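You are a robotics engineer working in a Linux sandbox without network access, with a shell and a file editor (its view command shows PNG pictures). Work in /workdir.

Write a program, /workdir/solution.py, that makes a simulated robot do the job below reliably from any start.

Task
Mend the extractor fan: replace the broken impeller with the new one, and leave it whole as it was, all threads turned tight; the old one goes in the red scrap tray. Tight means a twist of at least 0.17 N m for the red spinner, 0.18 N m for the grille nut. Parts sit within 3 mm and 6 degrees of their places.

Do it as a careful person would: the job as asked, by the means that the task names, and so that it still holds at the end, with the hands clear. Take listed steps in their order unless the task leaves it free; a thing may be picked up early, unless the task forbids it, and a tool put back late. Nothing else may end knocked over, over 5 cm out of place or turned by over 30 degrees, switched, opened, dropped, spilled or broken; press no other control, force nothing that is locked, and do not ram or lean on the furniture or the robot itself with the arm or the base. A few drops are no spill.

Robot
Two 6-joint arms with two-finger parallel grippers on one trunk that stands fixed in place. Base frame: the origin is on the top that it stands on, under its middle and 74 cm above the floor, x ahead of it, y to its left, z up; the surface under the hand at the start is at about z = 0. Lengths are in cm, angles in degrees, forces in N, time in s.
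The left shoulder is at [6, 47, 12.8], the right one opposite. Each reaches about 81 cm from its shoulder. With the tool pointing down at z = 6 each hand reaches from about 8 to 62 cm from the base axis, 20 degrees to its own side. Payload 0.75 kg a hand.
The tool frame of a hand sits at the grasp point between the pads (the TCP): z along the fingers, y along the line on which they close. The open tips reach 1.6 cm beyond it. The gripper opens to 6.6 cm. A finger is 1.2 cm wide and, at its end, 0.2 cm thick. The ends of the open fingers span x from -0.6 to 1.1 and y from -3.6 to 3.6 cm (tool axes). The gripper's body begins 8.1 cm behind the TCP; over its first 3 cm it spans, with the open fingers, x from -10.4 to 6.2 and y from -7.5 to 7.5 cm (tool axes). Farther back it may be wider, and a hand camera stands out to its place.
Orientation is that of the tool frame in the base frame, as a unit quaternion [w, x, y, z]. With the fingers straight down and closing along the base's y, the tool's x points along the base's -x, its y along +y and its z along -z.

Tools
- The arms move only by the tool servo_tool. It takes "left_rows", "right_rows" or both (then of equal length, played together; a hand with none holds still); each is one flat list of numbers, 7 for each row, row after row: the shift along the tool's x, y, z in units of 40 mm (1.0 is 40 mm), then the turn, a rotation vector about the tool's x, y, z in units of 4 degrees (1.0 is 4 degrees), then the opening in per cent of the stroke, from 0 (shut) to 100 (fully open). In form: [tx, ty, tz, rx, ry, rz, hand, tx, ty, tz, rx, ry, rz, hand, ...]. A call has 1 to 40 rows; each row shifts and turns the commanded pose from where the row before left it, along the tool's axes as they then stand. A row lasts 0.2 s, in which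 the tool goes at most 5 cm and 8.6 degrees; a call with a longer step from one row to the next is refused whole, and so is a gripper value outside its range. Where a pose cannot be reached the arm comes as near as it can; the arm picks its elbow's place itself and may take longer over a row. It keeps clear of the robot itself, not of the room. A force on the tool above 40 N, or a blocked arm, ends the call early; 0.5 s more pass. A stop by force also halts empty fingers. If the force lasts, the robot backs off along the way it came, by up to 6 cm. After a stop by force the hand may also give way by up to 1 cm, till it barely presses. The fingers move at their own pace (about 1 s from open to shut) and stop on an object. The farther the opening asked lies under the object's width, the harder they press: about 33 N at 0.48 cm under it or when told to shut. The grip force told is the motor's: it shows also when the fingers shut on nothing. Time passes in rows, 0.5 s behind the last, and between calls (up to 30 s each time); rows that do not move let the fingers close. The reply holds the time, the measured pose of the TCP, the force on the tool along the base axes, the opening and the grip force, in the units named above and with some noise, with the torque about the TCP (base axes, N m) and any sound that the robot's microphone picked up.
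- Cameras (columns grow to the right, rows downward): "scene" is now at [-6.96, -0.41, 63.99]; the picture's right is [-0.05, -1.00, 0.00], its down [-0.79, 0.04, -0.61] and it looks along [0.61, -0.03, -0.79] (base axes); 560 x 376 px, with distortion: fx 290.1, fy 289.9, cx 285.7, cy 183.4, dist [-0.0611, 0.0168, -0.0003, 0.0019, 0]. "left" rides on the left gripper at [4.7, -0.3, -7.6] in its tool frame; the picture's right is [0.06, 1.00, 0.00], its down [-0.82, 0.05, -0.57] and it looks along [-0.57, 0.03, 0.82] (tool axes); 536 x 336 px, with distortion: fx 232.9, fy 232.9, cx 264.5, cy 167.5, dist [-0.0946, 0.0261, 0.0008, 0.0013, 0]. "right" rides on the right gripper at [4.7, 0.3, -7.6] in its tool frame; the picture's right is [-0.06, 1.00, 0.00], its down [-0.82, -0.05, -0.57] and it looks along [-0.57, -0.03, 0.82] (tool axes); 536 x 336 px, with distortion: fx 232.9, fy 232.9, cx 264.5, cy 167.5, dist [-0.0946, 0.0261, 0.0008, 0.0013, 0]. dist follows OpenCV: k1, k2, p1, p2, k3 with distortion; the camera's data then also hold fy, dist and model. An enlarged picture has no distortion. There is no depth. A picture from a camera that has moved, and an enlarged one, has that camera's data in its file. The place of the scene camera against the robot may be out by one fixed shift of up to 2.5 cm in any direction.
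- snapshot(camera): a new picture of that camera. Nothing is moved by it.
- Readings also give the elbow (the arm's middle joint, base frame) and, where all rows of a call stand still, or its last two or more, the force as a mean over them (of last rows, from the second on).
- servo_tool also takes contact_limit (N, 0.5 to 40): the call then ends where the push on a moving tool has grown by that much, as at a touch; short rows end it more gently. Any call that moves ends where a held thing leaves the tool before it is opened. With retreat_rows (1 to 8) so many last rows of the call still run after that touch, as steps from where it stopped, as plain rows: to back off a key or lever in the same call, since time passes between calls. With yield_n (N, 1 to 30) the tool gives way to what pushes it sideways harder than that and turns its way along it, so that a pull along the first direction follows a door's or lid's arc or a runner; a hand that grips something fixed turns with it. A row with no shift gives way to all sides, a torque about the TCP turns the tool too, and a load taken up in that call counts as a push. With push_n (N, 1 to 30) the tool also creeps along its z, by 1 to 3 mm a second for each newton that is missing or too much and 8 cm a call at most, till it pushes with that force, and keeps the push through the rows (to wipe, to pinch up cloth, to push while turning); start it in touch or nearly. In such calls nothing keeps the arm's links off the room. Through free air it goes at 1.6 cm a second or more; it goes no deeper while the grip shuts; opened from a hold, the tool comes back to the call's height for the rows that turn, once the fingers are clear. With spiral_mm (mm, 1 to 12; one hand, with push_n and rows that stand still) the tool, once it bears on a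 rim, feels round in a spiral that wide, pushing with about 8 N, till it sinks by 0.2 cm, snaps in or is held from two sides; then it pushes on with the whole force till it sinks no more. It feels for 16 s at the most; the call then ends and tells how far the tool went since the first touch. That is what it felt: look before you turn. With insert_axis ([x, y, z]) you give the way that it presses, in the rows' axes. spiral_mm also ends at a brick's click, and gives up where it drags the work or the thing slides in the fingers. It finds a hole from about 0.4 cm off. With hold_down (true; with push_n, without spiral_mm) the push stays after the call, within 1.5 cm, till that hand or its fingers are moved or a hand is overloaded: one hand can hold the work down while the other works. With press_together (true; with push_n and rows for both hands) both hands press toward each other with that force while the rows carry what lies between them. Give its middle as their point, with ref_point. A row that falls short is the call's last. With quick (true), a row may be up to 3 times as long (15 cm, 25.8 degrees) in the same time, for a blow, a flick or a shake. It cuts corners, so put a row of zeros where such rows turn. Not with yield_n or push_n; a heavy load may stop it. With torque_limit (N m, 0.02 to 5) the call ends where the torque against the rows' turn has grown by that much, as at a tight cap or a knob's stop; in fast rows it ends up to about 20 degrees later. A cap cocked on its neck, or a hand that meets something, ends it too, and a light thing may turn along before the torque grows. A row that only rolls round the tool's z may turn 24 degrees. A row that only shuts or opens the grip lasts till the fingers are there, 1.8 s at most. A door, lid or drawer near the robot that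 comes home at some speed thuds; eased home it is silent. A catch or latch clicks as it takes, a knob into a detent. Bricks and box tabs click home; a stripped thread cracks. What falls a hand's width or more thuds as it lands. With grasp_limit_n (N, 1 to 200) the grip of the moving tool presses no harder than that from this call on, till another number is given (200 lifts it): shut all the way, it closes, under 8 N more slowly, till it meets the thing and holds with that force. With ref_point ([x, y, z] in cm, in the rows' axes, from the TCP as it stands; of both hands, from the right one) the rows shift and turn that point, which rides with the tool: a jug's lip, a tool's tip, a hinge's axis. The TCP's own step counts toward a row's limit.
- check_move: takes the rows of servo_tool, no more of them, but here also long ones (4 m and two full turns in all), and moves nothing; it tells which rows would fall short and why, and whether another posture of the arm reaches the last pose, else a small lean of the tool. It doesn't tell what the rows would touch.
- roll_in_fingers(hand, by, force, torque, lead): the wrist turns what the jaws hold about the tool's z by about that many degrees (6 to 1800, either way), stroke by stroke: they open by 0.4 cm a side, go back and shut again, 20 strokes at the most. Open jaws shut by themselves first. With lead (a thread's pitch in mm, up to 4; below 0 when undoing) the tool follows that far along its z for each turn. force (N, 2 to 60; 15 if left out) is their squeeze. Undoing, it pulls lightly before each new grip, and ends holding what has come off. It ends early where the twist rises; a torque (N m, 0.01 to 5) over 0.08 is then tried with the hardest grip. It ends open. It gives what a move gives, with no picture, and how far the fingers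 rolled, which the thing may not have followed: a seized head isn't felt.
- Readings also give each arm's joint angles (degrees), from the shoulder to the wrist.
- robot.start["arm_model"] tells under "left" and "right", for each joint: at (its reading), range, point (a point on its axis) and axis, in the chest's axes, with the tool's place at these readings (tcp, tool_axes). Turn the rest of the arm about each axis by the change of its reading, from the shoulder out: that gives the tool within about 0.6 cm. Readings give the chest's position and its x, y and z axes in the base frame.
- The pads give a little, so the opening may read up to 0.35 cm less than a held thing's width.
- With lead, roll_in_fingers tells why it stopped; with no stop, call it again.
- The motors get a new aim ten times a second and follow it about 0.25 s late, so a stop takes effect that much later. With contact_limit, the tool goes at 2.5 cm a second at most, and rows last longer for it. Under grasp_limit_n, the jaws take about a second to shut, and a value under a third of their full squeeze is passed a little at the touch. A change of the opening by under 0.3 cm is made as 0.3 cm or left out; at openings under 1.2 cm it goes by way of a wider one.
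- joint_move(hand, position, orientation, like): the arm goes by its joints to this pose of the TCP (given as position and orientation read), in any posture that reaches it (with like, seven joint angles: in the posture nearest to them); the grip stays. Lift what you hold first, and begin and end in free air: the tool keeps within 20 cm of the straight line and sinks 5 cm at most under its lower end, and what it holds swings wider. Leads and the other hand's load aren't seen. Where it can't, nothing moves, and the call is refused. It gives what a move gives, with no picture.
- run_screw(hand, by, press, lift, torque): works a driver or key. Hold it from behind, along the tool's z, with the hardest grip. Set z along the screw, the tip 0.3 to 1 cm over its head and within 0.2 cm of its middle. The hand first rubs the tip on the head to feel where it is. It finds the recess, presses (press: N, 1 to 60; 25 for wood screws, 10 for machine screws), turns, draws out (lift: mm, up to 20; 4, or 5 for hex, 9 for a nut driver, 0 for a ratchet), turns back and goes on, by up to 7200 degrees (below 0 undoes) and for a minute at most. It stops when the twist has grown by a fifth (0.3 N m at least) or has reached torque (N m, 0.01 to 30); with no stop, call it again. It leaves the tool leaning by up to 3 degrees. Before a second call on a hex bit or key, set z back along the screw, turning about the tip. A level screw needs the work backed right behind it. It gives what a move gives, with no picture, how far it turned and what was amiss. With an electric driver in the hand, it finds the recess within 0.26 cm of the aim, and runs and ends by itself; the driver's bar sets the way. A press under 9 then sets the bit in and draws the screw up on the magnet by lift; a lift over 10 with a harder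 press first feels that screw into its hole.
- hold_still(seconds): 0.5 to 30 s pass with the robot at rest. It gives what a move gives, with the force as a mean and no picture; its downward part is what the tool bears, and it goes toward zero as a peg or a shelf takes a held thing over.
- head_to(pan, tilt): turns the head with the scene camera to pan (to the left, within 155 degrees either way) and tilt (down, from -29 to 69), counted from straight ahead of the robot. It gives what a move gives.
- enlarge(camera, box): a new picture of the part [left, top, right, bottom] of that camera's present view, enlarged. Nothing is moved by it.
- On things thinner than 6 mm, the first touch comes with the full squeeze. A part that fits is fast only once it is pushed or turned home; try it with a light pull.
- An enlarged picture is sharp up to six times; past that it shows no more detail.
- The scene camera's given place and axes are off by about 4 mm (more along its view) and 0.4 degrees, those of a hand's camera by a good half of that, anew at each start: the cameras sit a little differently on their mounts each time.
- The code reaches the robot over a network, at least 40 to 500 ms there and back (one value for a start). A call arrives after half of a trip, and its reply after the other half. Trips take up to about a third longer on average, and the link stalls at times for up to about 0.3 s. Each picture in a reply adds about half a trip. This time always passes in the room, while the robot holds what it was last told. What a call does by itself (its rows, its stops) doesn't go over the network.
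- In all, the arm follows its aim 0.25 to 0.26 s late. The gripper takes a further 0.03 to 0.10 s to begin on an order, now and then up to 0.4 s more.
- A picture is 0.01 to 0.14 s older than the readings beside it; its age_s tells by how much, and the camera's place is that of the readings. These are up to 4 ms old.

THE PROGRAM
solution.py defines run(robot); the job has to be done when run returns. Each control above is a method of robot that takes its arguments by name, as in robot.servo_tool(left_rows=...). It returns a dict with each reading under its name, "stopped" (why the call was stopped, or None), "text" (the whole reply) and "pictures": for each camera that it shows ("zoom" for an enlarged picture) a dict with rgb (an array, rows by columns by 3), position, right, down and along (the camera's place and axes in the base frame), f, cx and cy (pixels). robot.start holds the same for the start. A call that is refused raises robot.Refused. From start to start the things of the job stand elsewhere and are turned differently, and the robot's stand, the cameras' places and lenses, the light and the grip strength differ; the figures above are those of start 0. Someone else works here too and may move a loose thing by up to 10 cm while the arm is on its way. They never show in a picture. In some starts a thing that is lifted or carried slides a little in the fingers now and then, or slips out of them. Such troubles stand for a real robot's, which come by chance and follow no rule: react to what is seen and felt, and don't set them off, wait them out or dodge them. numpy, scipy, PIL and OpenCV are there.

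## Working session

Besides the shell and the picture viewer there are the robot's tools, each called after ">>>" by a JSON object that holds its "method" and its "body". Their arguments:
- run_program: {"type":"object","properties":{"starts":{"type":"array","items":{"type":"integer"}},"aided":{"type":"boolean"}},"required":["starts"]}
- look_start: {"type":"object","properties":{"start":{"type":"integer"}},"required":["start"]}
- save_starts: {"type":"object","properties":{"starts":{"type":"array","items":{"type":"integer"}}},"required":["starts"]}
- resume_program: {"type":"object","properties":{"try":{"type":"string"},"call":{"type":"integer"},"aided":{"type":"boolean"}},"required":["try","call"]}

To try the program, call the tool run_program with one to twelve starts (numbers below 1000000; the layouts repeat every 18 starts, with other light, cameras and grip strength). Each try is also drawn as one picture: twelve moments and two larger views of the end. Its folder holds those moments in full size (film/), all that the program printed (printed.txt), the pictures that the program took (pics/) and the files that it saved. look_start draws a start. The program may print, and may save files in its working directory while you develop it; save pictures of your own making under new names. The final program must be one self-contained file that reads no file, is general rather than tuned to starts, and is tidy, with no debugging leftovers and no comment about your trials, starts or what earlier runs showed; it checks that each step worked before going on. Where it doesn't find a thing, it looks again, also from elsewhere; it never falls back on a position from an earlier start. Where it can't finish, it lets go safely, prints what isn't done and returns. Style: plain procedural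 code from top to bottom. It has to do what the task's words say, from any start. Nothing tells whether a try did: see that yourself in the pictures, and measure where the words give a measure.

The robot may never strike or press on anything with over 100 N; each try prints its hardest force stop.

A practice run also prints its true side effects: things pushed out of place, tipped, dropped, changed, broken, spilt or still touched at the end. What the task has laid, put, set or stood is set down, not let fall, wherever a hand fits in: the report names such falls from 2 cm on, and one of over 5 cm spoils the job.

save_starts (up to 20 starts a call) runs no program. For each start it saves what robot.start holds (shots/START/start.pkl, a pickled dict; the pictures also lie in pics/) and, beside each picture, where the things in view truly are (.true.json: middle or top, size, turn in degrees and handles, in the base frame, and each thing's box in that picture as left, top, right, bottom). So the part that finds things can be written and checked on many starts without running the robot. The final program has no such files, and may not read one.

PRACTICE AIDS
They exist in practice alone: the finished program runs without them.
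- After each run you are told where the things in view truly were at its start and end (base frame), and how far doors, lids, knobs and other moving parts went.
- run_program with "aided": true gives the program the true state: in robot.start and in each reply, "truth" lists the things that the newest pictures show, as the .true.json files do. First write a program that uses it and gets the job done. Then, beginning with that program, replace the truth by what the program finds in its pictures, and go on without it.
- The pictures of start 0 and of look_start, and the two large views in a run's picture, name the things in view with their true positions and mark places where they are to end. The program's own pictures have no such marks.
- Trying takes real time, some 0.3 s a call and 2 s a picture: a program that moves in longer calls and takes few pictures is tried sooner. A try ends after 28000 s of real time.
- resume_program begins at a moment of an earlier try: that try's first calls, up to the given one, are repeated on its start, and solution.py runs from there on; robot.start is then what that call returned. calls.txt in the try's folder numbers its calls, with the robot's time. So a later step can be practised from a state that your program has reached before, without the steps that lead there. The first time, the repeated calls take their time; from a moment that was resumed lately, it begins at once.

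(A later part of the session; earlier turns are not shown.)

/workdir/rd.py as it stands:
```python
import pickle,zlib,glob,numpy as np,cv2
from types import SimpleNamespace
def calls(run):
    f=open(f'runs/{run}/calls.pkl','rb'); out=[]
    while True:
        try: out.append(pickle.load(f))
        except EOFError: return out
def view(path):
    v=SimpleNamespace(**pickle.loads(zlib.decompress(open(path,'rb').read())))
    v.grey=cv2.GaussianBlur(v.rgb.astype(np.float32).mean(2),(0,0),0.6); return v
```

```bash
cd /workdir && cat parts/h_threads.py parts/i_run.py parts/z_main.py
```

```text
# ---------------------------------------------------------------- the threads

LEAD = 0.1 / 360            # cm for each degree
SWEEP = 310.0               # the wrist's longest stroke
TIGHT = 0.29                # N m, the twist that is aimed at
TIGHT_ENOUGH = 0.22         # N m, what will do where the fingers slip before that
HOLD_DOWN = 12.0            # N, enough to keep the loose fan from turning


def turn_fan(goal, shift, turn):
    """Turns the closed fan by its handle, as it stands, till it is within shift and turn of goal."""
    hand = S.main
    rest(S.helper)
    find_fan(hand)
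    for attempt in range(5):
        error = miss(goal, fan())
        if max(np.linalg.norm(error[:2]) / shift, abs(error[5]) / turn) < max(1, attempt - 1):
            return
        if reach_round(hand, S.grille) and shut(hand, S.grille):
            grasp = inv(fan()) @ tool(hand)
            move(hand, goal @ grasp)
            turned = tool(hand) @ inv(grasp)
            S.x[SLOT['fan']] = *turned[:2, 3], yaw_of(turned)
        release(hand, S.grille)
        find_fan(hand)
    raise Trouble('the fan cannot be turned')


def face(thing):
    """Turns the fan so that a nut is on the main hand's side."""
    if thing.kind is NUT:
        turn_fan(level(*S.home[:2, 3], 0, 0 if thing.seat[1, 3] * SIDE[S.main] > 0 else 180), 1.5, 6)


def steadying_pose():
    """The helper's shut fingers on the grille, leaning back past the other nut and out of the main hand's way.
    They come from the nearer side of that nut, unless the wrist would be nearly straight there."""
    hand, options = S.helper, []
    for side in (-1, 1):
        spot = apply(level(*fan()[:3, 3], wrap(yaw_of(fan()), 180)), [2.5 * side, 2.5 * SIDE[hand], 9.75])
        away = unit([-0.36 * side, -SIDE[hand], 0])
        R = rot(50 * np.cross(away, UP)) @ down(spot, heading(away) + 90 * SIDE[hand])[:3, :3]
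        options.append(within_reach(hand, frame(spot - TIP * R[:, 2], R)))
    q = posture(hand, options[0])
    return options[int(q is None or q[4] < 20)]


def steady(thing):
    """While a nut is turned hard, the helper holds the fan down."""
    if thing.kind is NUT:
        goal = steadying_pose()
        travel(S.helper, raised(goal, 3.5), 0)
        settle(S.helper, raised(goal, 1.3), 0.2, 0.3, 3)
        sink(S.helper, raised(goal, -1.0))
        press(S.helper, HOLD_DOWN)


def unsteady(thing):
    if thing.kind is NUT:
        stay(S.helper)
        move(S.helper, within_reach(S.helper, raised(tool(S.helper), 3.5)), step=0.7)
        rest(S.helper)


def wrist(hand):
    """The wrist's roll, clockwise."""
    return -SIDE[hand] * S.arm[hand].command[5]


def roll_to(hand, angle):
    roll(hand, angle - wrist(hand))


def see_knob(hand, thing):
    """Measures a knob on its thread, and the fan about it.  Gives its place and how high it stands over its seat."""
    view = view_past(hand)
    fit = search(view, thing.kind, place(thing)[:3, 3], 1.2, spread=(1, 1, 0.2, 0.1, 0.1, 6), keep=3)
    if fit is None:
        return None, None
    S.x[SLOT['fan']][:2] += miss(fit.pose, place(thing))[:2]
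    housing = track_fan(view, fit.pose[:3, 3])
    return fit.pose[:3, 3], miss(fit.pose, (housing.pose if housing else fan()) @ thing.seat)[2]


def grip_knob(hand, thing, push=0.0):
    """Grips a knob on its thread, with the wrist's axis on the thread's, and leans on it."""
    at, _ = see_knob(hand, thing)
    if at is None:
        return False
    settle(hand, down((at[0], at[1], place(thing)[2, 3] + thing.kind.grip), yaw_of(tool(hand))), 0.07, 0.15, 4)
    return shut(hand, thing) and (not push or press(hand, push))


def ungrip(hand, thing):
    stay(hand, opening_for(thing), 3)


def loosen(hand, thing):
    """The first half turn, with the fan held down.  Short strokes keep the hand's motor away from the helper."""
    for stroke in range(2):
        roll_to(hand, 45 - 110 * SIDE[hand])
        if stroke == 0:
            steady(thing)
        thing.tight = not (grip_knob(hand, thing, thing.kind.push) and roll(hand, -95, rate=6))
        ungrip(hand, thing)
        if thing.tight:
            break
        thing.rise += 95 * LEAD
    unsteady(thing)


def comes_off(hand, thing):
    """Tries whether the gripped knob can be lifted without the fan."""
    T, seat = tool(hand), thing.seat[:3, 3]
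    move(hand, raised(T, 1.0), step=0.25)
    fit = track_fan(view_past(hand), apply(fan(), seat))
    if fit and apply(fit.pose, seat)[2] - seat[2] < 0.35:
        thing.rise += tool(hand)[2, 3] - T[2, 3]
        return True
    sink(hand, T)
    return False


def unscrew(hand, thing):
    """Begins with the open fingers round the knob, and ends holding it, clear of its thread."""
    if thing.tight:
        loosen(hand, thing)
    for _ in range(0 if thing.tight else 14):
        roll_to(hand, SWEEP / 2)
        if not grip_knob(hand, thing):
            return False
        roll(hand, -SWEEP)
        thing.rise += SWEEP * LEAD
        free, thing.rise = thing.rise > thing.kind.travel + 0.02, min(thing.rise, thing.kind.travel)
        if free and comes_off(hand, thing):
            return True
        ungrip(hand, thing)
    return False


def run_down(hand, thing):
    """Turns a knob down its thread to just short of its seat, where the loose fan would begin to turn along.
    False if the thread doesn't take."""
    while thing.rise > 80 * LEAD:
        by = min(SWEEP, thing.rise / LEAD - 70)
        roll_to(hand, -SWEEP / 2)
        if not grip_knob(hand, thing, max(3.0, thing.kind.push)):
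            return False
        before = wrist(hand)
        free = roll(hand, by, rate=16, torque_limit=0.15)
        thing.rise -= (wrist(hand) - before) * LEAD
        ungrip(hand, thing)
        if not free and thing.rise < 250 * LEAD:
            break
        if not free and wrist(hand) - before < 60:
            return False
    at, height = see_knob(hand, thing)
    if at is not None and height > 0.42:
        thing.rise = thing.kind.travel
    return thing.rise < thing.kind.travel


def felt_twist(hand, by):
    roll(hand, by, rate=3.1, pause=2)
    return S.now[hand + '_moment'][2]


def twist_stroke(hand, thing, idle):
    """Turns the gripped knob on in small steps till it is tight.  Gives the greatest twist beyond the idle one."""
    felt, most = [], 0.0
    while most < TIGHT and len(felt) * thing.kind.notch < 100 and gap(hand) > thing.kind.width - 0.3:
        felt.append(felt_twist(hand, thing.kind.notch) - idle)
        most = max(most, sum(felt[-3:]) / 3)
    return most


def tighten(hand, thing):
    """Tightens a knob with the fan held down.  The wrist's own friction is felt first, with open fingers."""
    begin, twists = -50 - 110 * SIDE[hand], []
    roll_to(hand, begin)
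    steady(thing)
    idle = np.mean([felt_twist(hand, 9) for _ in range(9)][1:]) + 0.003 * thing.kind.push
    while len(twists) < 9 and max(twists, default=0) < TIGHT and sum(np.greater(twists, TIGHT_ENOUGH)) < 4:
        roll_to(hand, begin)
        twists.append(twist_stroke(hand, thing, idle) if grip_knob(hand, thing, thing.kind.push) else 0.0)
        ungrip(hand, thing)
    unsteady(thing)
    thing.rise, thing.tight = 0.0, True
    return max(twists) > TIGHT_ENOUGH


def screw_on(hand, thing):
    """Screws a knob tight that rests on its thread."""
    for stage in (run_down, tighten):
        if stage is tighten:
            face(thing)
        if not any(reach_round(hand, thing) for _ in range(3)):
            return False
        done = stage(hand, thing)
        release(hand, thing)
        if not done:
            return False
    return True


# ---------------------------------------------------------------- the job

def part(name, kind, seat, pose=None):
    """A thing of the job.  Its seat is its pose in the fan's frame; pose counts while it lies elsewhere."""
    return SimpleNamespace(name=name, kind=kind, seat=seat, pose=pose, seated=pose is None, held=False, tight=True,
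                           rise=0.0, spot=None)


def get_ready(robot):
    """Calibrates arms and cameras on the fan, finds the other things, and plans where the parts will lie."""
    S.robot = robot
    setup_calibration()
    setup_arms(robot.start)
    S.nuts = [part('grille nut', NUT, level(0, y, 9.6, 0)) for y in (6.4, -6.4)]
    S.grille = part('grille', GRILLE, level(0, 0, 7.2, 0))
    S.filter = part('filter', FILTER, level(0, 0, 7.2, 90))
    S.spinner = part('spinner', SPINNER, level(0, 0, 5.5, 0))
    S.old = part('broken impeller', OLD_IMPELLER, level(0, 0, 2.9, 0))
    for hand in HANDS:
        rest(hand)
    absorb_fan(*survey(CLOSED_FAN, 0, range(-90, 90, 4), (1, 1, 1.5, 0.5, 0.5, 6)))
    for hand in HANDS:
        calibrate(hand)
        rest(hand)
    view = closer(look('scene'), apply(fan(), [0, 0, 8]), 13)
    fit = fit_fan(view, 3, 3, (1, 1, 1, 0.5, 0.5, 3))
    if fit:
        absorb_fan(view, fit, moved=False)
    S.home = fan()
    S.board = surveyed(BOARD, 0, np.arange(-30, 30.1, 1.5))
    S.tray = part('scrap tray', TRAY, None, surveyed(TRAY, BOARD_TOP, range(-45, 45, 5)))
    S.new = part('new impeller', NEW_IMPELLER, S.old.seat, surveyed(NEW_IMPELLER, BOARD_TOP, [0]))
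    S.parts = [S.old, S.new, S.grille, S.filter, *S.nuts, S.spinner]
    S.main = 'left' if S.tray.pose[1, 3] < S.home[1, 3] else 'right'
    S.helper = OTHER[S.main]
    plan_spots()


def plan_spots():
    if tool_for(S.helper, S.old, place(S.old)) is None:
        S.old.spot = free_spot(S.old, HANDS)
    for thing in S.parts[2:]:
        thing.spot = free_spot(thing, [S.main])


def remove(thing):
    face(thing)
    carry(thing, lambda: free_spot(thing, [S.main]), park)


def tray_floor():
    spy(look('scene'), S.tray, 14)
    return level(*S.tray.pose[:2, 3], TRAY_FLOOR, 0)


def scrap(thing):
    for _ in range(3):
        hand = carry(thing, tray_floor, lambda hand, held: set_down(hand, held, tray_floor()))
        find(hand, S.tray)
        find(hand, thing)
        if np.abs((inv(S.tray.pose) @ thing.pose)[:2, 3]).max() < 2:
            return
    raise Trouble('the %s is not in the tray' % thing.name)


def install(thing):
    for _ in range(3):
        face(thing)
        hand = carry(thing, lambda: fan() @ thing.seat, mount)
        if not thing.kind.travel or screw_on(hand, thing):
            return
    raise Trouble('the %s is not in its place' % thing.name)


def steps():
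    order = sorted(S.nuts, key=lambda nut: -SIDE[S.main] * place(nut)[1, 3]) + [S.grille, S.filter, S.spinner]
    return [(remove, thing) for thing in order] + [(scrap, S.old), (install, S.new)] + [(install, thing) for thing in order[::-1]]


def let_go():
    """Puts down what a hand still holds, and takes both hands away."""
    for hand in HANDS:
        try:
            thing = S.arm[hand].held
            if thing is None:
                stay(hand, gap(hand) + 1.4, 4)
            else:
                park(hand, thing)
            rest(hand)
        except (Trouble, S.robot.Refused) as trouble:
            print('The %s hand could not get clear: %s' % (hand, trouble))


def persist(step, *arguments):
    """Does a step; after a mishap it lets go and begins that step anew."""
    for last in (False, False, True):
        try:
            return step(*arguments)
        except (Trouble, S.robot.Refused) as trouble:
            print('Mishap: %s' % trouble)
            let_go()
            if last or any(S.arm[hand].held for hand in HANDS):
                raise Trouble(trouble)


def finish():
    turn_fan(S.home, 0.3, 2)
    for hand in HANDS:
        rest(hand)


def run(robot):
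    left = None
    try:
        persist(get_ready, robot)
        left = steps()
        while left:
            persist(*left[0])
            del left[0]
        persist(finish)
    except Trouble as trouble:
        undone = ['%s the %s' % (step.__name__, thing.name) for step, thing in left or []] + ['turn the fan back']
        print('Stopped: %s.  Not done: %s.' % (trouble, 'the whole job' if left is None else ', '.join(undone)))
```

```bash
cd /workdir && cat dev/harness.py dev/go.py mk.py ed.py reg.py; cat tmp/hold.py; ls; ls runs 2>/dev/null | tail -30
```

```text
# ================= dev harness
import pickle, os, zlib, time as _time, traceback, sys as _sys
np.set_printoptions(suppress=True, linewidth=250, precision=2)
LOG = open('log.txt', 'w')
def log(*a): print(getattr(S.robot, 'n', 0), *a, file=LOG, flush=True)
class Rec:
    def __init__(s, robot): s.r = robot; s.start = robot.start; s.Refused = robot.Refused; s.n = 0; s.log = open('calls.pkl', 'wb'); s.txt = open('mycalls.txt', 'w'); s.truth = robot.start.get('truth')
    def __getattr__(s, name):
        def f(**k):
            r = getattr(s.r, name)(**k); s.n += 1
            if r.get('truth'): s.truth = r['truth']
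            pickle.dump((s.n, name, k, {a: b for a, b in r.items() if a != 'pictures'}), s.log); s.log.flush()
            extra = [l for l in r['text'].split('\n') if l and not l.startswith(('left_', 'right_', 'chest', 'head', 'clock', 'left joints', 'right joints', 'taken'))]
            h = 'left' if 'left_rows' in k else 'right'
            print(s.n, name, r.get('clock'), {a: (len(b) // 7 if 'rows' in a else b) for a, b in k.items()}, r.get(h + '_position', ''), r.get(h + '_wrist_force', ''), r.get(h + '_moment', ''), r.get(h + '_finger_gap', ''), r['stopped'] or '', extra or '', _sys._getframe(2).f_code.co_name, file=s.txt, flush=True)
            if name == 'servo_tool' and (r['stopped'] or extra): log('  !!', r['stopped'], extra)
            return r
        return f
def checkpoint(name):
    d = {k: v for k, v in vars(S).items() if k != 'robot'}
    kinds = [(t, t.kind) for t in S.parts + [S.tray]]
    for t, _ in kinds: t.kind = None
    pickle.dump(d, open('ck_%s.pkl' % name, 'wb'))
    for t, k in kinds: t.kind = k
    log('CK', name, S.now['clock'], round(_time.time() - T0))
def restore(path):
    d = pickle.load(open(path, 'rb')); vars(S).update(d)
    for t in S.parts + [S.tray]:
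        t.kind = {'grille nut': NUT, 'grille': GRILLE, 'filter': FILTER, 'spinner': SPINNER, 'broken impeller': OLD_IMPELLER, 'new impeller': NEW_IMPELLER, 'scrap tray': TRAY}[t.name]
T0 = _time.time()
_mv = make_view
def make_view(camera, picture):
    v = _mv(camera, picture)
    v.n = S.robot.n
    os.makedirs('views', exist_ok=True)
    d = {k: a for k, a in vars(v).items() if k not in ('images',)}
    d['x'] = S.x.copy(); d['truth'] = S.robot.truth
    if camera != 'scene':
        d['mount'] = S.arm[camera].mount; d['grasp'] = S.arm[camera].held and S.arm[camera].held.grasp
    open('views/%04d_%s.pkz' % (v.n, camera), 'wb').write(zlib.compress(pickle.dumps(d), 1))
    return v
TN = {'grille nut': 'grille nut', 'grille': 'fan grille', 'filter': 'dust filter', 'spinner': 'spinner', 'broken impeller': 'broken imp', 'new impeller': 'new imp', 'scrap tray': 'scrap'}
def truth(name, near=None):
    c = [o for o in S.robot.truth or [] if TN.get(name, name) in o['name'] and 'centre' in o]
    if near is not None: c.sort(key=lambda o: np.linalg.norm(np.array(o['centre'][:2]) - near[:2]))
    return c[0] if c else None
def tt(name, near=None):
    o = truth(name, near)
    return 'T[%s %s z%s y%s t%s]' % (name[:4], o['centre'][:2], o['foot_top_z'][0], o['yaw'], o['tilt']) if o else ''
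def r2(a): return np.round(a, 2).tolist()
def P6(T): return r2(np.r_[T[:3, 3], yaw_of(T), tilt_of(T)])
def watch(name, after):
    f = globals()[name]
    def g(*a, **k):
        r = f(*a, **k)
        try: log(name, after(r, *a, **k))
        except Exception as e: log(name, 'LOGFAIL', repr(e))
        return r
    g.__name__ = name; globals()[name] = g
fanlog = lambda r, v, *a, **k: (v.camera, v.n, r and (r2([r.share, r.seen]), r2(miss(r.pose, S.lastfan)), r2(P6(r.pose)[:2] + P6(r.pose)[3:4])), tt('housing'))
for _n in ('seek_fan', 'track_fan'):
    watch(_n, fanlog)
    def _w(f):
        def g(*a): S.lastfan = fan(); return f(*a)
        return g
    globals()[_n] = _w(globals()[_n])
watch('absorb_fingers', lambda r, h, v: r2(S.x[SLOT[h]]))
watch('surveyed', lambda r, *a: P6(r))
watch('spy', lambda r, v, t, reach, *a, **k: (v.n, t.name, reach, r, P6(t.pose), tt(t.name, t.pose[:3, 3])))
watch('check_hold', lambda r, h: (r, r2(untwist(down((0, 0, 0), 0) @ S.arm[h].held.grasp)), gap(h), tt(S.arm[h].held.name, tool(h)[:3, 3]), P6(tool(h) @ S.arm[h].held.grasp)))
watch('settle', lambda r, h, g, *a: (r, r2(miss(g, tool(h)))))
watch('hover', lambda r, h, g: r2(miss(g, tool(h))))
watch('sink', lambda r, h, g: (r2([0, r]), P6(tool(h)), r2(miss(g, tool(h))[:2]), S.now[h + '_wrist_force']))
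watch('shut', lambda r, h, t: (r, gap(h)))
watch('press', lambda r, h, f: (r, P6(tool(h)), S.now[h + '_wrist_force']))
watch('see_knob', lambda r, h, t: (r[1] and r2(r[1]), r2(t.rise), r[1] and r2(r[0] - tool(h)[:3, 3]), tt(t.name, place(t)[:3, 3])))
watch('see_stud', lambda r, h, t: r is not None and r2((inv(fan() @ t.seat) @ r)[:3, 3]))
watch('felt_twist', lambda r, h, by: (r, r2(wrist(h)), r2(S.arm[h].command[5] - S.arm[h].q[5])))
watch('twist_stroke', lambda r, h, t, idle: (r2([r, idle]), gap(h), tt(t.name, place(t)[:3, 3])))
watch('free_spot', lambda r, t, h: (t.name, P6(r)))
watch('ground', lambda r, t, p: '') if 0 else 0
for _n in ('comes_off', 'reach_round', 'take', 'mount', 'set_down', 'run_down', 'tighten', 'unscrew'):
    watch(_n, lambda r, h, t, *a: (h, t.name, r, tt(t.name, tool(h)[:3, 3])))
_lg = let_go
def let_go():
    log('LETGO', traceback.format_exc()[-900:].replace('\n', '|')); look('scene'); _lg()
_lose = lose
def lose(hand):
    t = S.arm[hand].held; log('DROPPED', t.name, P6(tool(hand)), gap(hand), tt(t.name, tool(hand)[:3, 3])); look('scene'); look(hand); _lose(hand)
def dev_run(robot, ck=None, n=0, stop=99):
    robot = Rec(robot)
    try:
        if ck:
            S.robot = robot; robot.n = n; restore(ck); note(robot.start)
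        else:
            get_ready(robot); S.todo = [(s.__name__, t) for s, t in steps()]; S.k = 0; checkpoint('00')
        while S.k < min(stop, len(S.todo)):
            name, thing = S.todo[S.k]; log('=====', S.k, name, thing.name)
            persist(globals()[name], thing); S.k += 1; checkpoint('%02d' % S.k)
        if S.k == len(S.todo):
            log('=====', 12, 'finish'); persist(finish)
            look('scene'); print('FINISHED', S.now['clock'], 'real', round(_time.time() - T0))
    except Exception:
        log(traceback.format_exc()); print(traceback.format_exc()[-300:]); look('scene'); look('left'); look('right')
def run(robot): dev_run(robot)
import sys,glob
src=''.join(open(f).read() for f in sorted(glob.glob('parts/*.py')))
if len(sys.argv)>1:
    src+=open('dev/harness.py').read()+''.join('\n'+open(f).read() for f in sys.argv[1:])
open('solution.py','w').write(src)
compile(src,'solution.py','exec')
def sub(p, old, new):
    p='/workdir/parts/'+p if '/' not in p else p
    s=open(p).read(); assert s.count(old)==1, (p, old[:60], s.count(old)); open(p,'w').write(s.replace(old,new))
def between(p, a, b, new):
    p='/workdir/parts/'+p if '/' not in p else p
    s=open(p).read(); i=s.index(a); j=s.index(b,i+1) if b else len(s); open(p,'w').write(s[:i]+new+s[j:])
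# regression cases from logs: list of (run, n, what, name, middle/grasp, reach)
from lib import *
import re
KIND={'grille nut': 'NUT', 'grille': 'GRILLE', 'filter': 'FILTER', 'spinner': 'SPINNER', 'broken impeller': 'OLD_IMPELLER', 'new impeller': 'NEW_IMPELLER', 'scrap tray': 'TRAY'}
def cases(prefix):
    out=[]
    for d in sorted(glob.glob(f'/workdir/runs/{prefix}_start*')):
        run=d.split('/')[-1]; name=None; prev=None
        for l in open(d+'/log.txt'):
            l=l.replace('np.float64','').replace('np.',''); w=l.split()
            if len(w)<2: continue
            if '=====' in l: k=int(w[2]); name=' '.join(w[4:]); continue
            if not w[0].isdigit(): continue
            n=int(w[0]); T=re.findall(r"T\[\w+ \[(.*?)\] z(\S+) y(\S+) t(\d+)",l)
            T=[float(x) for x in T[0][0].split(',')]+[float(x) for x in T[0][1:]] if T else None
            if w[1]=='spy':
                nm=re.findall(r"'(.*?)'",l)[0]; nums=[float(x) for x in re.findall(r'-?\d+\.?\d*',l.split('spy')[1].split("T[")[0])]
                out.append(dict(run=run,n=n,what='spy',name=nm,reach=nums[1],ok='True' in l,pose=nums[2:6],T=T,k=k))
            elif w[1]=='see_knob':
                nums=[float(x) for x in re.findall(r'-?\d+\.?\d*',l.split('see_knob')[1].split("T[")[0])]
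                out.append(dict(run=run,n=n,what='knob',name=name,ok='None' not in l,nums=nums,T=T,k=k))
            elif w[1]=='check_hold':
                out.append(dict(run=run,n=n,what='hold',name=name,ok='True' in l,T=T,k=k))
            elif w[1]=='see_stud': out.append(dict(run=run,n=n,what='stud',name=name,k=k))
    return out
_cur=[None]
def load(c):
    if _cur[0]!=c['run']: CK(c['run'],0); _cur[0]=c['run']
    v=V3(c['run'],c['n']); return v
if __name__=='__main__':
    import collections
    C=cases('023'); print(collections.Counter((c['what'],c['name'],c.get('reach')) for c in C))
from reg import *
C=[c for c in cases('023')+cases('022') if c['what']=='hold']
for c in C:
    v=load(c); kind=globals()[KIND[c['name']]]; v.pose=inv(v.grasp)@lens(v.camera)
    t=.5 if kind.round else 3; sp=(.5,.5,.15,t,t,4)
    f=match(v,kind,np.eye(4),sp,.3) if kind.round else refine(v,kind,np.eye(4),sp,.4)
    if f.share<kind.enough: f=search(v,kind,np.zeros(3),1.2,spread=sp); print('searched',end=' ')
    d=untwist(v.grasp@f.pose@inv(v.grasp)) if 0 else np.r_[(v.grasp@f.pose-v.grasp)[:3,3],tilt_of(f.pose)]
    if np.abs(d[:2]).max()>.27 or abs(d[2])>.3 or d[3]>2.5 or f.share<.7: print(c['run'][-3:],c['n'],c['name'],c['k'],round(f.share,2),d)
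print('--- fan past held')
for c in C:
    if c['k'] in(6,8) and c['run'].startswith('023'):
        kind=globals()[KIND[c['name']]]; v=load(dict(c,n=c['n']-kind.round)); T=TOOL(v)
        if np.linalg.norm((T-FAN())[:2,3])>2: continue
        S.grille.seated=S.filter.seated=False
        hide(v,inv(lens(v.camera)),[apply(v.grasp,np.vstack([kind.outline,kind.outline+kind.height*UP]))]); F=fan()
        f=track_fan(v,T[:3,3]); print(c['run'][-3:],c['k'],f and (round(f.share,2),round(f.seen,2),miss(f.pose,F)[[0,1,2,5]]),end=' | ')
print('\n--- filter seat')
for d in sorted(glob.glob('runs/023_*')):
    L=open(d+'/log.txt').read()
    for key in ('===== 3','===== 9'):
        if key not in L: continue
        n=int([l for l in L[L.index(key):].split('\n') if 'seek_fan' in l][0].split()[0]); v=load(dict(run=d[5:],n=n)); S.grille.seated=False; S.filter.seated=True
        h=seek_fan(v); f=search(v,FILTER,apply(h.pose,[0,0,7.2]),.6,yaw_of(h.pose)+np.arange(-6,7,3),(1,1,.3,4,4,6))
        print(d[-3:],key[-1],round(f.share,2),untwist(inv(h.pose@level(0,0,7.2,0))@f.pose),end=' | ')
    print()
cal1.py
cal2.py
cal3.py
dev
ed.py
fr.py
geo.py
lg.sh
lib.py
m.py
mk.py
mock.py
mock_more.py
mont.py
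parts
parts_ctx4
parts_v1
pics
rd.py
reg.py
runs
shots
solution.py
st.py
start0
stats.py
tips.py
tips2.py
tips3.py
tmp
vis0.py
vm.py
019_start0
019_start14
019_start5
019_start7
020_start0
020_start1
020_start14
020_start7
021_start2
021_start7
022_start12
022_start2
022_start3
022_start4
022_start5
022_start6
022_start8
022_start9
023_start111
023_start112
023_start113
023_start114
023_start116
023_start117
023_start118
023_start119
023_start121
023_start123
023_start124
023_start125
```

```bash
cd /workdir && cat lib.py | cut -c1-220; cat m.py vm.py st.py | cut -c1-220
```

```text
import glob, pickle
exec(''.join(open(f).read() for f in sorted(glob.glob('/workdir/parts/*.py'))))
from rd import calls, view as rdview
from PIL import Image, ImageDraw
np.set_printoptions(suppress=True, linewidth=200, precision=2)
def ck(path): vars(S).update(pickle.load(open(path,'rb')))
def V(run,n):
    v=rdview(glob.glob(f'/workdir/runs/{run}/views/{n:04d}_*.pkz')[0]); v.pose=camera_pose(v,S.x); return v
def topview(v,T,z,half,res=0.02,gamma=1.0):
    u=np.arange(-half,half,res)+res/2
    X,Y=np.meshgrid(-u,-u,indexing='ij')
    uv=project(v,apply(T,np.stack([X,Y,np.full_like(X,z)],-1)))
    im=sample(v.rgb,uv,cv2.INTER_CUBIC)
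    return (255*(im/255.)**gamma).astype(np.uint8)
def grid(im,half,res=0.02,step=1):
    im=im.copy(); n=im.shape[0]
    for k in np.arange(-int(half),int(half)+1,step):
        p=int(round((half-k)/res))
        if 0<=p<n:
            for q in np.arange(-int(half),int(half)+1,step):
                r=int(round((half-q)/res)); cv2.drawMarker(im,(p,r),(255,0,0) if (k or q) else (0,255,0),cv2.MARKER_CROSS,7,1)
    return im
def show(ims,cols,path='/workdir/tmp/a.png'):
    h=max(i.shape[0] for i in ims); w=max(i.shape[1] for i in ims)
    W=np.zeros((h*((len(ims)+cols-1)//cols),w*cols,3),np.uint8)
    for k,i in enumerate(ims): W[(k//cols)*h:(k//cols)*h+i.shape[0],(k%cols)*w:(k%cols)*w+i.shape[1]]=i if i.ndim==3 else i[...,None]
    Image.fromarray(W).save(path)
def dots(v,uv,good=None,sc=2,gamma=1.0,box=None):
    im=cv2.resize((255*(v.rgb/255.)**gamma).astype(np.uint8),None,fx=sc,fy=sc,interpolation=cv2.INTER_CUBIC)
    for k,p in enumerate(np.reshape(uv,(-1,2))):
        c=(0,255,0) if good is None or good[k] else (255,0,0)
        cv2.circle(im,(int(round(((p[0]+.5)*sc-.5)*16)),int(round(((p[1]+.5)*sc-.5)*16))),14,c,-1,cv2.LINE_AA,4)
    if box is not None: im=im[int(box[1]*sc):int(box[3]*sc),int(box[0]*sc):int(box[2]*sc)]
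    return im
def V2(run,n):
    """an old-format view with its own calibration"""
    v=rdview(glob.glob(f'/workdir/runs/{run}/views/{n:04d}_*.pkz')[0]); S.x=v.x.copy(); v.images={}
    if v.camera!='scene' and hasattr(v,'mount'): S.arm[v.camera].mount=v.mount
    v.pose=camera_pose(v,S.x); return v
def tr(v,name): return [o for o in v.truth if name in o['name'] and 'centre' in o]
def FAN(): return level(S.x[30],S.x[31],0,S.x[32])
def TOOL(v): return forward(v.camera,v.q+offsets(v.camera))[0]
def V3(run,n):
    v=rdview(glob.glob(f'/workdir/runs/{run}/views/{n:04d}_*.pkz')[0]); S.x=v.x.copy(); v.images={}
    if v.camera!='scene': S.arm[v.camera].mount=v.mount
    return v
def start(s): st=pickle.load(open(f'/workdir/shots/{s%18}/start.pkl','rb')); setup_calibration(); setup_arms(st)
def CK(run,k):
    vars(S).update(pickle.load(open(f'/workdir/runs/{run}/ck_{k:02d}.pkl','rb')))
    for t in S.parts + [S.tray]:
        t.kind = {'grille nut': NUT, 'grille': GRILLE, 'filter': FILTER, 'spinner': SPINNER, 'broken impeller': OLD_IMPELLER, 'new impeller': NEW_IMPELLER, 'scrap tray': TRAY}[t.name]
# m.py cols scale run:n ... montage of views from several runs
import sys,glob
from rd import *
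from PIL import Image, ImageDraw
cols=int(sys.argv[1]); sc=float(sys.argv[2]); sel=[]
for a in sys.argv[3:]:
    r,n=a.split(':'); r=r if '_' in r else glob.glob(f'runs/*_start{r}')[-1].split('/')[-1] if 0 else (r if '_' in r else sorted(glob.glob(f'runs/*_start{r}'))[-1].split('/')[-1])
    for k in n.split(','): sel+=glob.glob(f'runs/{r}/views/{int(k):04d}_*.pkz')
w,h=int(560*sc),int(376*sc)
if all('scene' not in f for f in sel): w,h=int(536*sc),int(336*sc)
W=Image.new('RGB',(w*cols,h*((len(sel)+cols-1)//cols)))
for k,f in enumerate(sel):
    im=Image.fromarray(view(f).rgb); im=im.resize((int(im.width*sc),int(im.height*sc)),Image.LANCZOS)
    d=ImageDraw.Draw(im); d.rectangle([0,0,100,11],fill='black'); d.text((2,0),f.split('/')[1].split('start')[1]+' '+f.split('/')[-1][:-4],fill='yellow')
    W.paste(im,((k%cols)*w,(k//cols)*h))
W.save('tmp/a.png')
# vm.py run cols scale n1 n2 ... | a-b : montage of saved views
import sys,glob
from rd import *
from PIL import Image, ImageDraw
run=sys.argv[1]; cols=int(sys.argv[2]); sc=float(sys.argv[3])
fs=sorted(glob.glob(f'runs/{run}/views/*.pkz')); sel=[]
for a in sys.argv[4:]:
    lo,hi=(a.split('-')*2)[:2]
    sel+=[f for f in fs if int(lo)<=int(f.split('/')[-1][:4])<=int(hi)]
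w,h=int(560*sc),int(376*sc)
if all('scene' not in f for f in sel): w,h=int(536*sc),int(336*sc)
W=Image.new('RGB',(w*cols,h*((len(sel)+cols-1)//cols)))
for k,f in enumerate(sel):
    im=Image.fromarray(view(f).rgb); im=im.resize((int(im.width*sc),int(im.height*sc)),Image.LANCZOS)
    d=ImageDraw.Draw(im); d.rectangle([0,0,70,11],fill='black'); d.text((2,0),f.split('/')[-1][:-4],fill='yellow')
    W.paste(im,((k%cols)*w,(k//cols)*h))
W.save('tmp/a.png')
# st.py run from to : compact story of a run (steps from..to); optional call range
import sys,re,ast
run,a,b=sys.argv[1],int(sys.argv[2]),int(sys.argv[3]); k=-1; out=[]
lo,hi=(int(sys.argv[4]),int(sys.argv[5])) if len(sys.argv)>4 else (0,99999)
for l in open(f'runs/{run}/log.txt'):
    l=l.replace('np.','').replace('float64','').rstrip(); w=l.split()
    if '=====' in l: k=int(w[2]); out.append('\n'+l+'\n') if a<=k<=b else 0; continue
    if not a<=k<=b or len(w)<2 or not w[0].isdigit() or not lo<=int(w[0])<=hi: continue
    n,f=w[0],w[1]; T=re.findall(r"T\[\w+ \[(.*?)\] z(\S+) y(\S+) t(\d+)",l); T=' T(%s z%s y%s t%s)'%(T[0][0].replace(' ',''),T[0][1],T[0][2].replace('.0',''),T[0][3]) if T else ''
    nums=re.findall(r'-?\d+\.?\d*',l.split(f,1)[1].split("T[")[0])
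    if f in('seek_fan','track_fan'):
        if 'None' in l: out.append(f'{n}:{f[:4]}-NONE{T}')
        else:
            m=[float(x) for x in nums[3:9]]
            if max(abs(m[0]),abs(m[1]))>.35 or abs(m[5])>2.5 or float(nums[1])<.8: out.append(f"{n}:{f[:4]}{'R' if 'right' in l else 'S' if 'scene' in l else ''}({nums[1]}|{m[0]},{m[1]},{m[5]})")
    elif f=='settle':
        if 'False' in l and max(abs(float(x)) for x in nums[:2])>.15: out.append(f'{n}:unsettled({",".join(nums[:3])})')
    elif f=='hover': out.append(f'{n}:hover({",".join(nums[:3])})')
    elif f=='see_knob': out.append(f"{n}:knob({'NONE'+T if 'None' in l else nums[0]+'/'+nums[1]})")
    elif f=='see_stud': out.append(f"{n}:stud({','.join(nums[:2])})")
    elif f=='felt_twist': pass
    elif f=='twist_stroke': out.append(f"{n}:TW({nums[0]} idle{nums[1]} gap{nums[2]})")
    elif f=='!!':
        if 'as much as' not in l: out.append(f"{n}:STOP[{'torque' if 'torque grew' in l else l[12:90]}]")
    elif f=='shut': out.append(f'{n}:shut({nums[0]})') if 'False' in l else 0
    elif f=='press': out.append(f'press({nums[-1]})') if float(nums[-1])>17 else 0
    elif f=='sink':
        if float(nums[1])>.2: out.append(f'{n}:sink({nums[1]} d{nums[7]},{nums[8]} F{nums[-1]})')
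    elif f=='spy': out.append(f"{n}:spy({nums[1]},{'ok' if 'True' in l else 'NO'} {nums[2]},{nums[3]},{nums[4]}){T if nums[1]=='1.5' or 'True' not in l else ''}")
    elif f=='check_hold': out.append(f"{n}:hold({'ok' if 'True' in l else 'NO'} {','.join(nums[:5])} gap{nums[6]})")
    elif f in ('reach_round','unscrew','comes_off') and 'True' in l: pass
    elif f=='free_spot': out.append(f'spot({nums[0]},{nums[1]})')
    elif f=='LETGO': out.append(f"{n}:LETGO[{l.split('|')[-2][-70:]}]\n")
    elif f=='DROPPED': out.append(l+'\n')
    elif f=='CK': pass
    else: out.append(f"{n}:{f.upper()}{'-FAIL' if 'False' in l else ''}{T}\n" if T or 'False' in l or 'True' in l else l+'\n')
print(' '.join(out))
```

```bash
cd /workdir && cp -r parts parts_ctx5 && python3 - <<'E'
import re
s=open('tmp/hold.py').read()
s=s.replace("print('searched',end=' ')\n","print('searched',end=' ')\n    if f is None: print(c['run'],c['n'],c['name'],'NONE'); continue\n")
open('tmp/hold.py','w').write(s)
E
python3 mk.py dev/go.py; time python3 tmp/hold.py 2>&1 | cut -c1-700
```

```text
111 265 grille nut 1 0.83 [0.28 0.06 0.01 0.02]
111 383 spinner 4 0.97 [0.27 0.06 0.17 0.13]
114 298 filter 3 0.68 [-0.11  0.05 -0.03  0.98]
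searched 116 262 grille nut 1 1.0 [ 0.78  0.03 -0.11  0.07]
118 781 grille 9 0.89 [ 0.01  0.19 -0.05  2.63]
119 259 grille nut 1 0.99 [ 0.32  0.05 -0.08  0.08]
119 311 filter 3 0.79 [-0.03  0.05 -0.08  2.84]
125 302 filter 3 0.83 [ 0.1   0.03 -0.04  2.65]
t12 303 filter 3 0.78 [-0.09  0.03 -0.01  2.94]
rt5 282 filter 3 0.74 [-0.28  0.03  0.02  0.45]
searched 022_start5 353 spinner NONE
--- fan past held
111 6 (np.float64(0.97), np.float64(0.18), array([-0.01,  0.01, -0.04, -0.03])) | 111 8 None | 113 6 (np.float64(0.98), np.float64(0.15), array([-0.01,  0.  , -0.02, -0.09])) | 113 8 None | 114 6 (np.float64(0.97), np.float64(0.25), array([-0.  ,  0.04, -0.04,  0.28])) | 114 8 None | 116 6 (np.float64(0.88), np.float64(0.27), array([-0.04,  0.02, -0.02, -0.09])) | 116 8 None | 117 6 (np.float64(0.89), np.float64(0.26), array([ 0.01,  0.01, -0.  , -0.1 ])) | 117 8 None | 118 6 (np.float64(1.0), np.float64(0.25), array([-0.04,  0.02, -0.04, -0.12])) | 118 8 None | 119 6 (np.float64(0.99), np.float64(0.24), array([0.05, 0.02, 0.  , 0.01])) | 121 6 (np.float64(0.92), np.float64(0.28), array([-0.
--- filter seat
111 3 0.96 [ 0.07 -0.05  0.18  2.75  0.2  90.21] | 111 9 0.92 [ 0.04  0.47  0.31  3.31 -1.81 90.56] | 

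113 3 0.94 [ 0.08 -0.1   0.19  3.75 -1.31 90.18] | 113 9 0.94 [ 0.02 -0.05  0.33  0.26 -1.83 90.46] | 
114 3 0.95 [ 0.09 -0.03  0.28  1.95  0.65 90.37] | 114 9 0.93 [ 0.07  0.01  0.35 -0.46  0.35 91.33] | 
116 3 0.94 [ 0.05 -0.1   0.24  2.99 -1.45 89.6 ] | 116 9 0.98 [ 0.09 -0.02  0.35 -0.4   0.63 90.22] | 
117 3 0.99 [ 0.06 -0.11  0.25  2.37 -1.05 89.85] | 117 9 0.99 [ 0.13 -0.03  0.3   1.77  0.92 90.41] | 
118 3 0.94 [ 0.14 -0.06  0.23  3.04  0.85 91.69] | 118 9 0.96 [ 0.01  0.    0.23  0.23 -0.97 93.77] | 
119 3 0.93 [ 0.11  0.01  0.27  1.46  1.47 91.15] | 
121 3 0.99 [ 0.03 -0.05  0.19  1.92 -0.87 90.05] | 121 9 0.89 [-0.03  0.08  0.36  2.41 -0.31 90.21] | 
123 3 0.99 [ 0.04 -0.04  0.22  1.63 -0.09 89.77] | 123 9 0.98 [ 0.08  0.02  0.24  1.24  1.3  90.09] | 
124 3 0.92 [ 0.07  0.01  0.17  1.32  0.91 89.88] | 124 9 0.9 [ 0.05 -0.    0.15  1.3   0.16 91.33] | 
125 3 0.93 [ 0.07 -0.01  0.18  2.07  0.29 90.44] | 125 9 0.92 [ 0.07  0.05  0.18  0.36  2.15 90.59] | 
real	0m25.985s
user	0m25.536s
sys	0m0.495s
```

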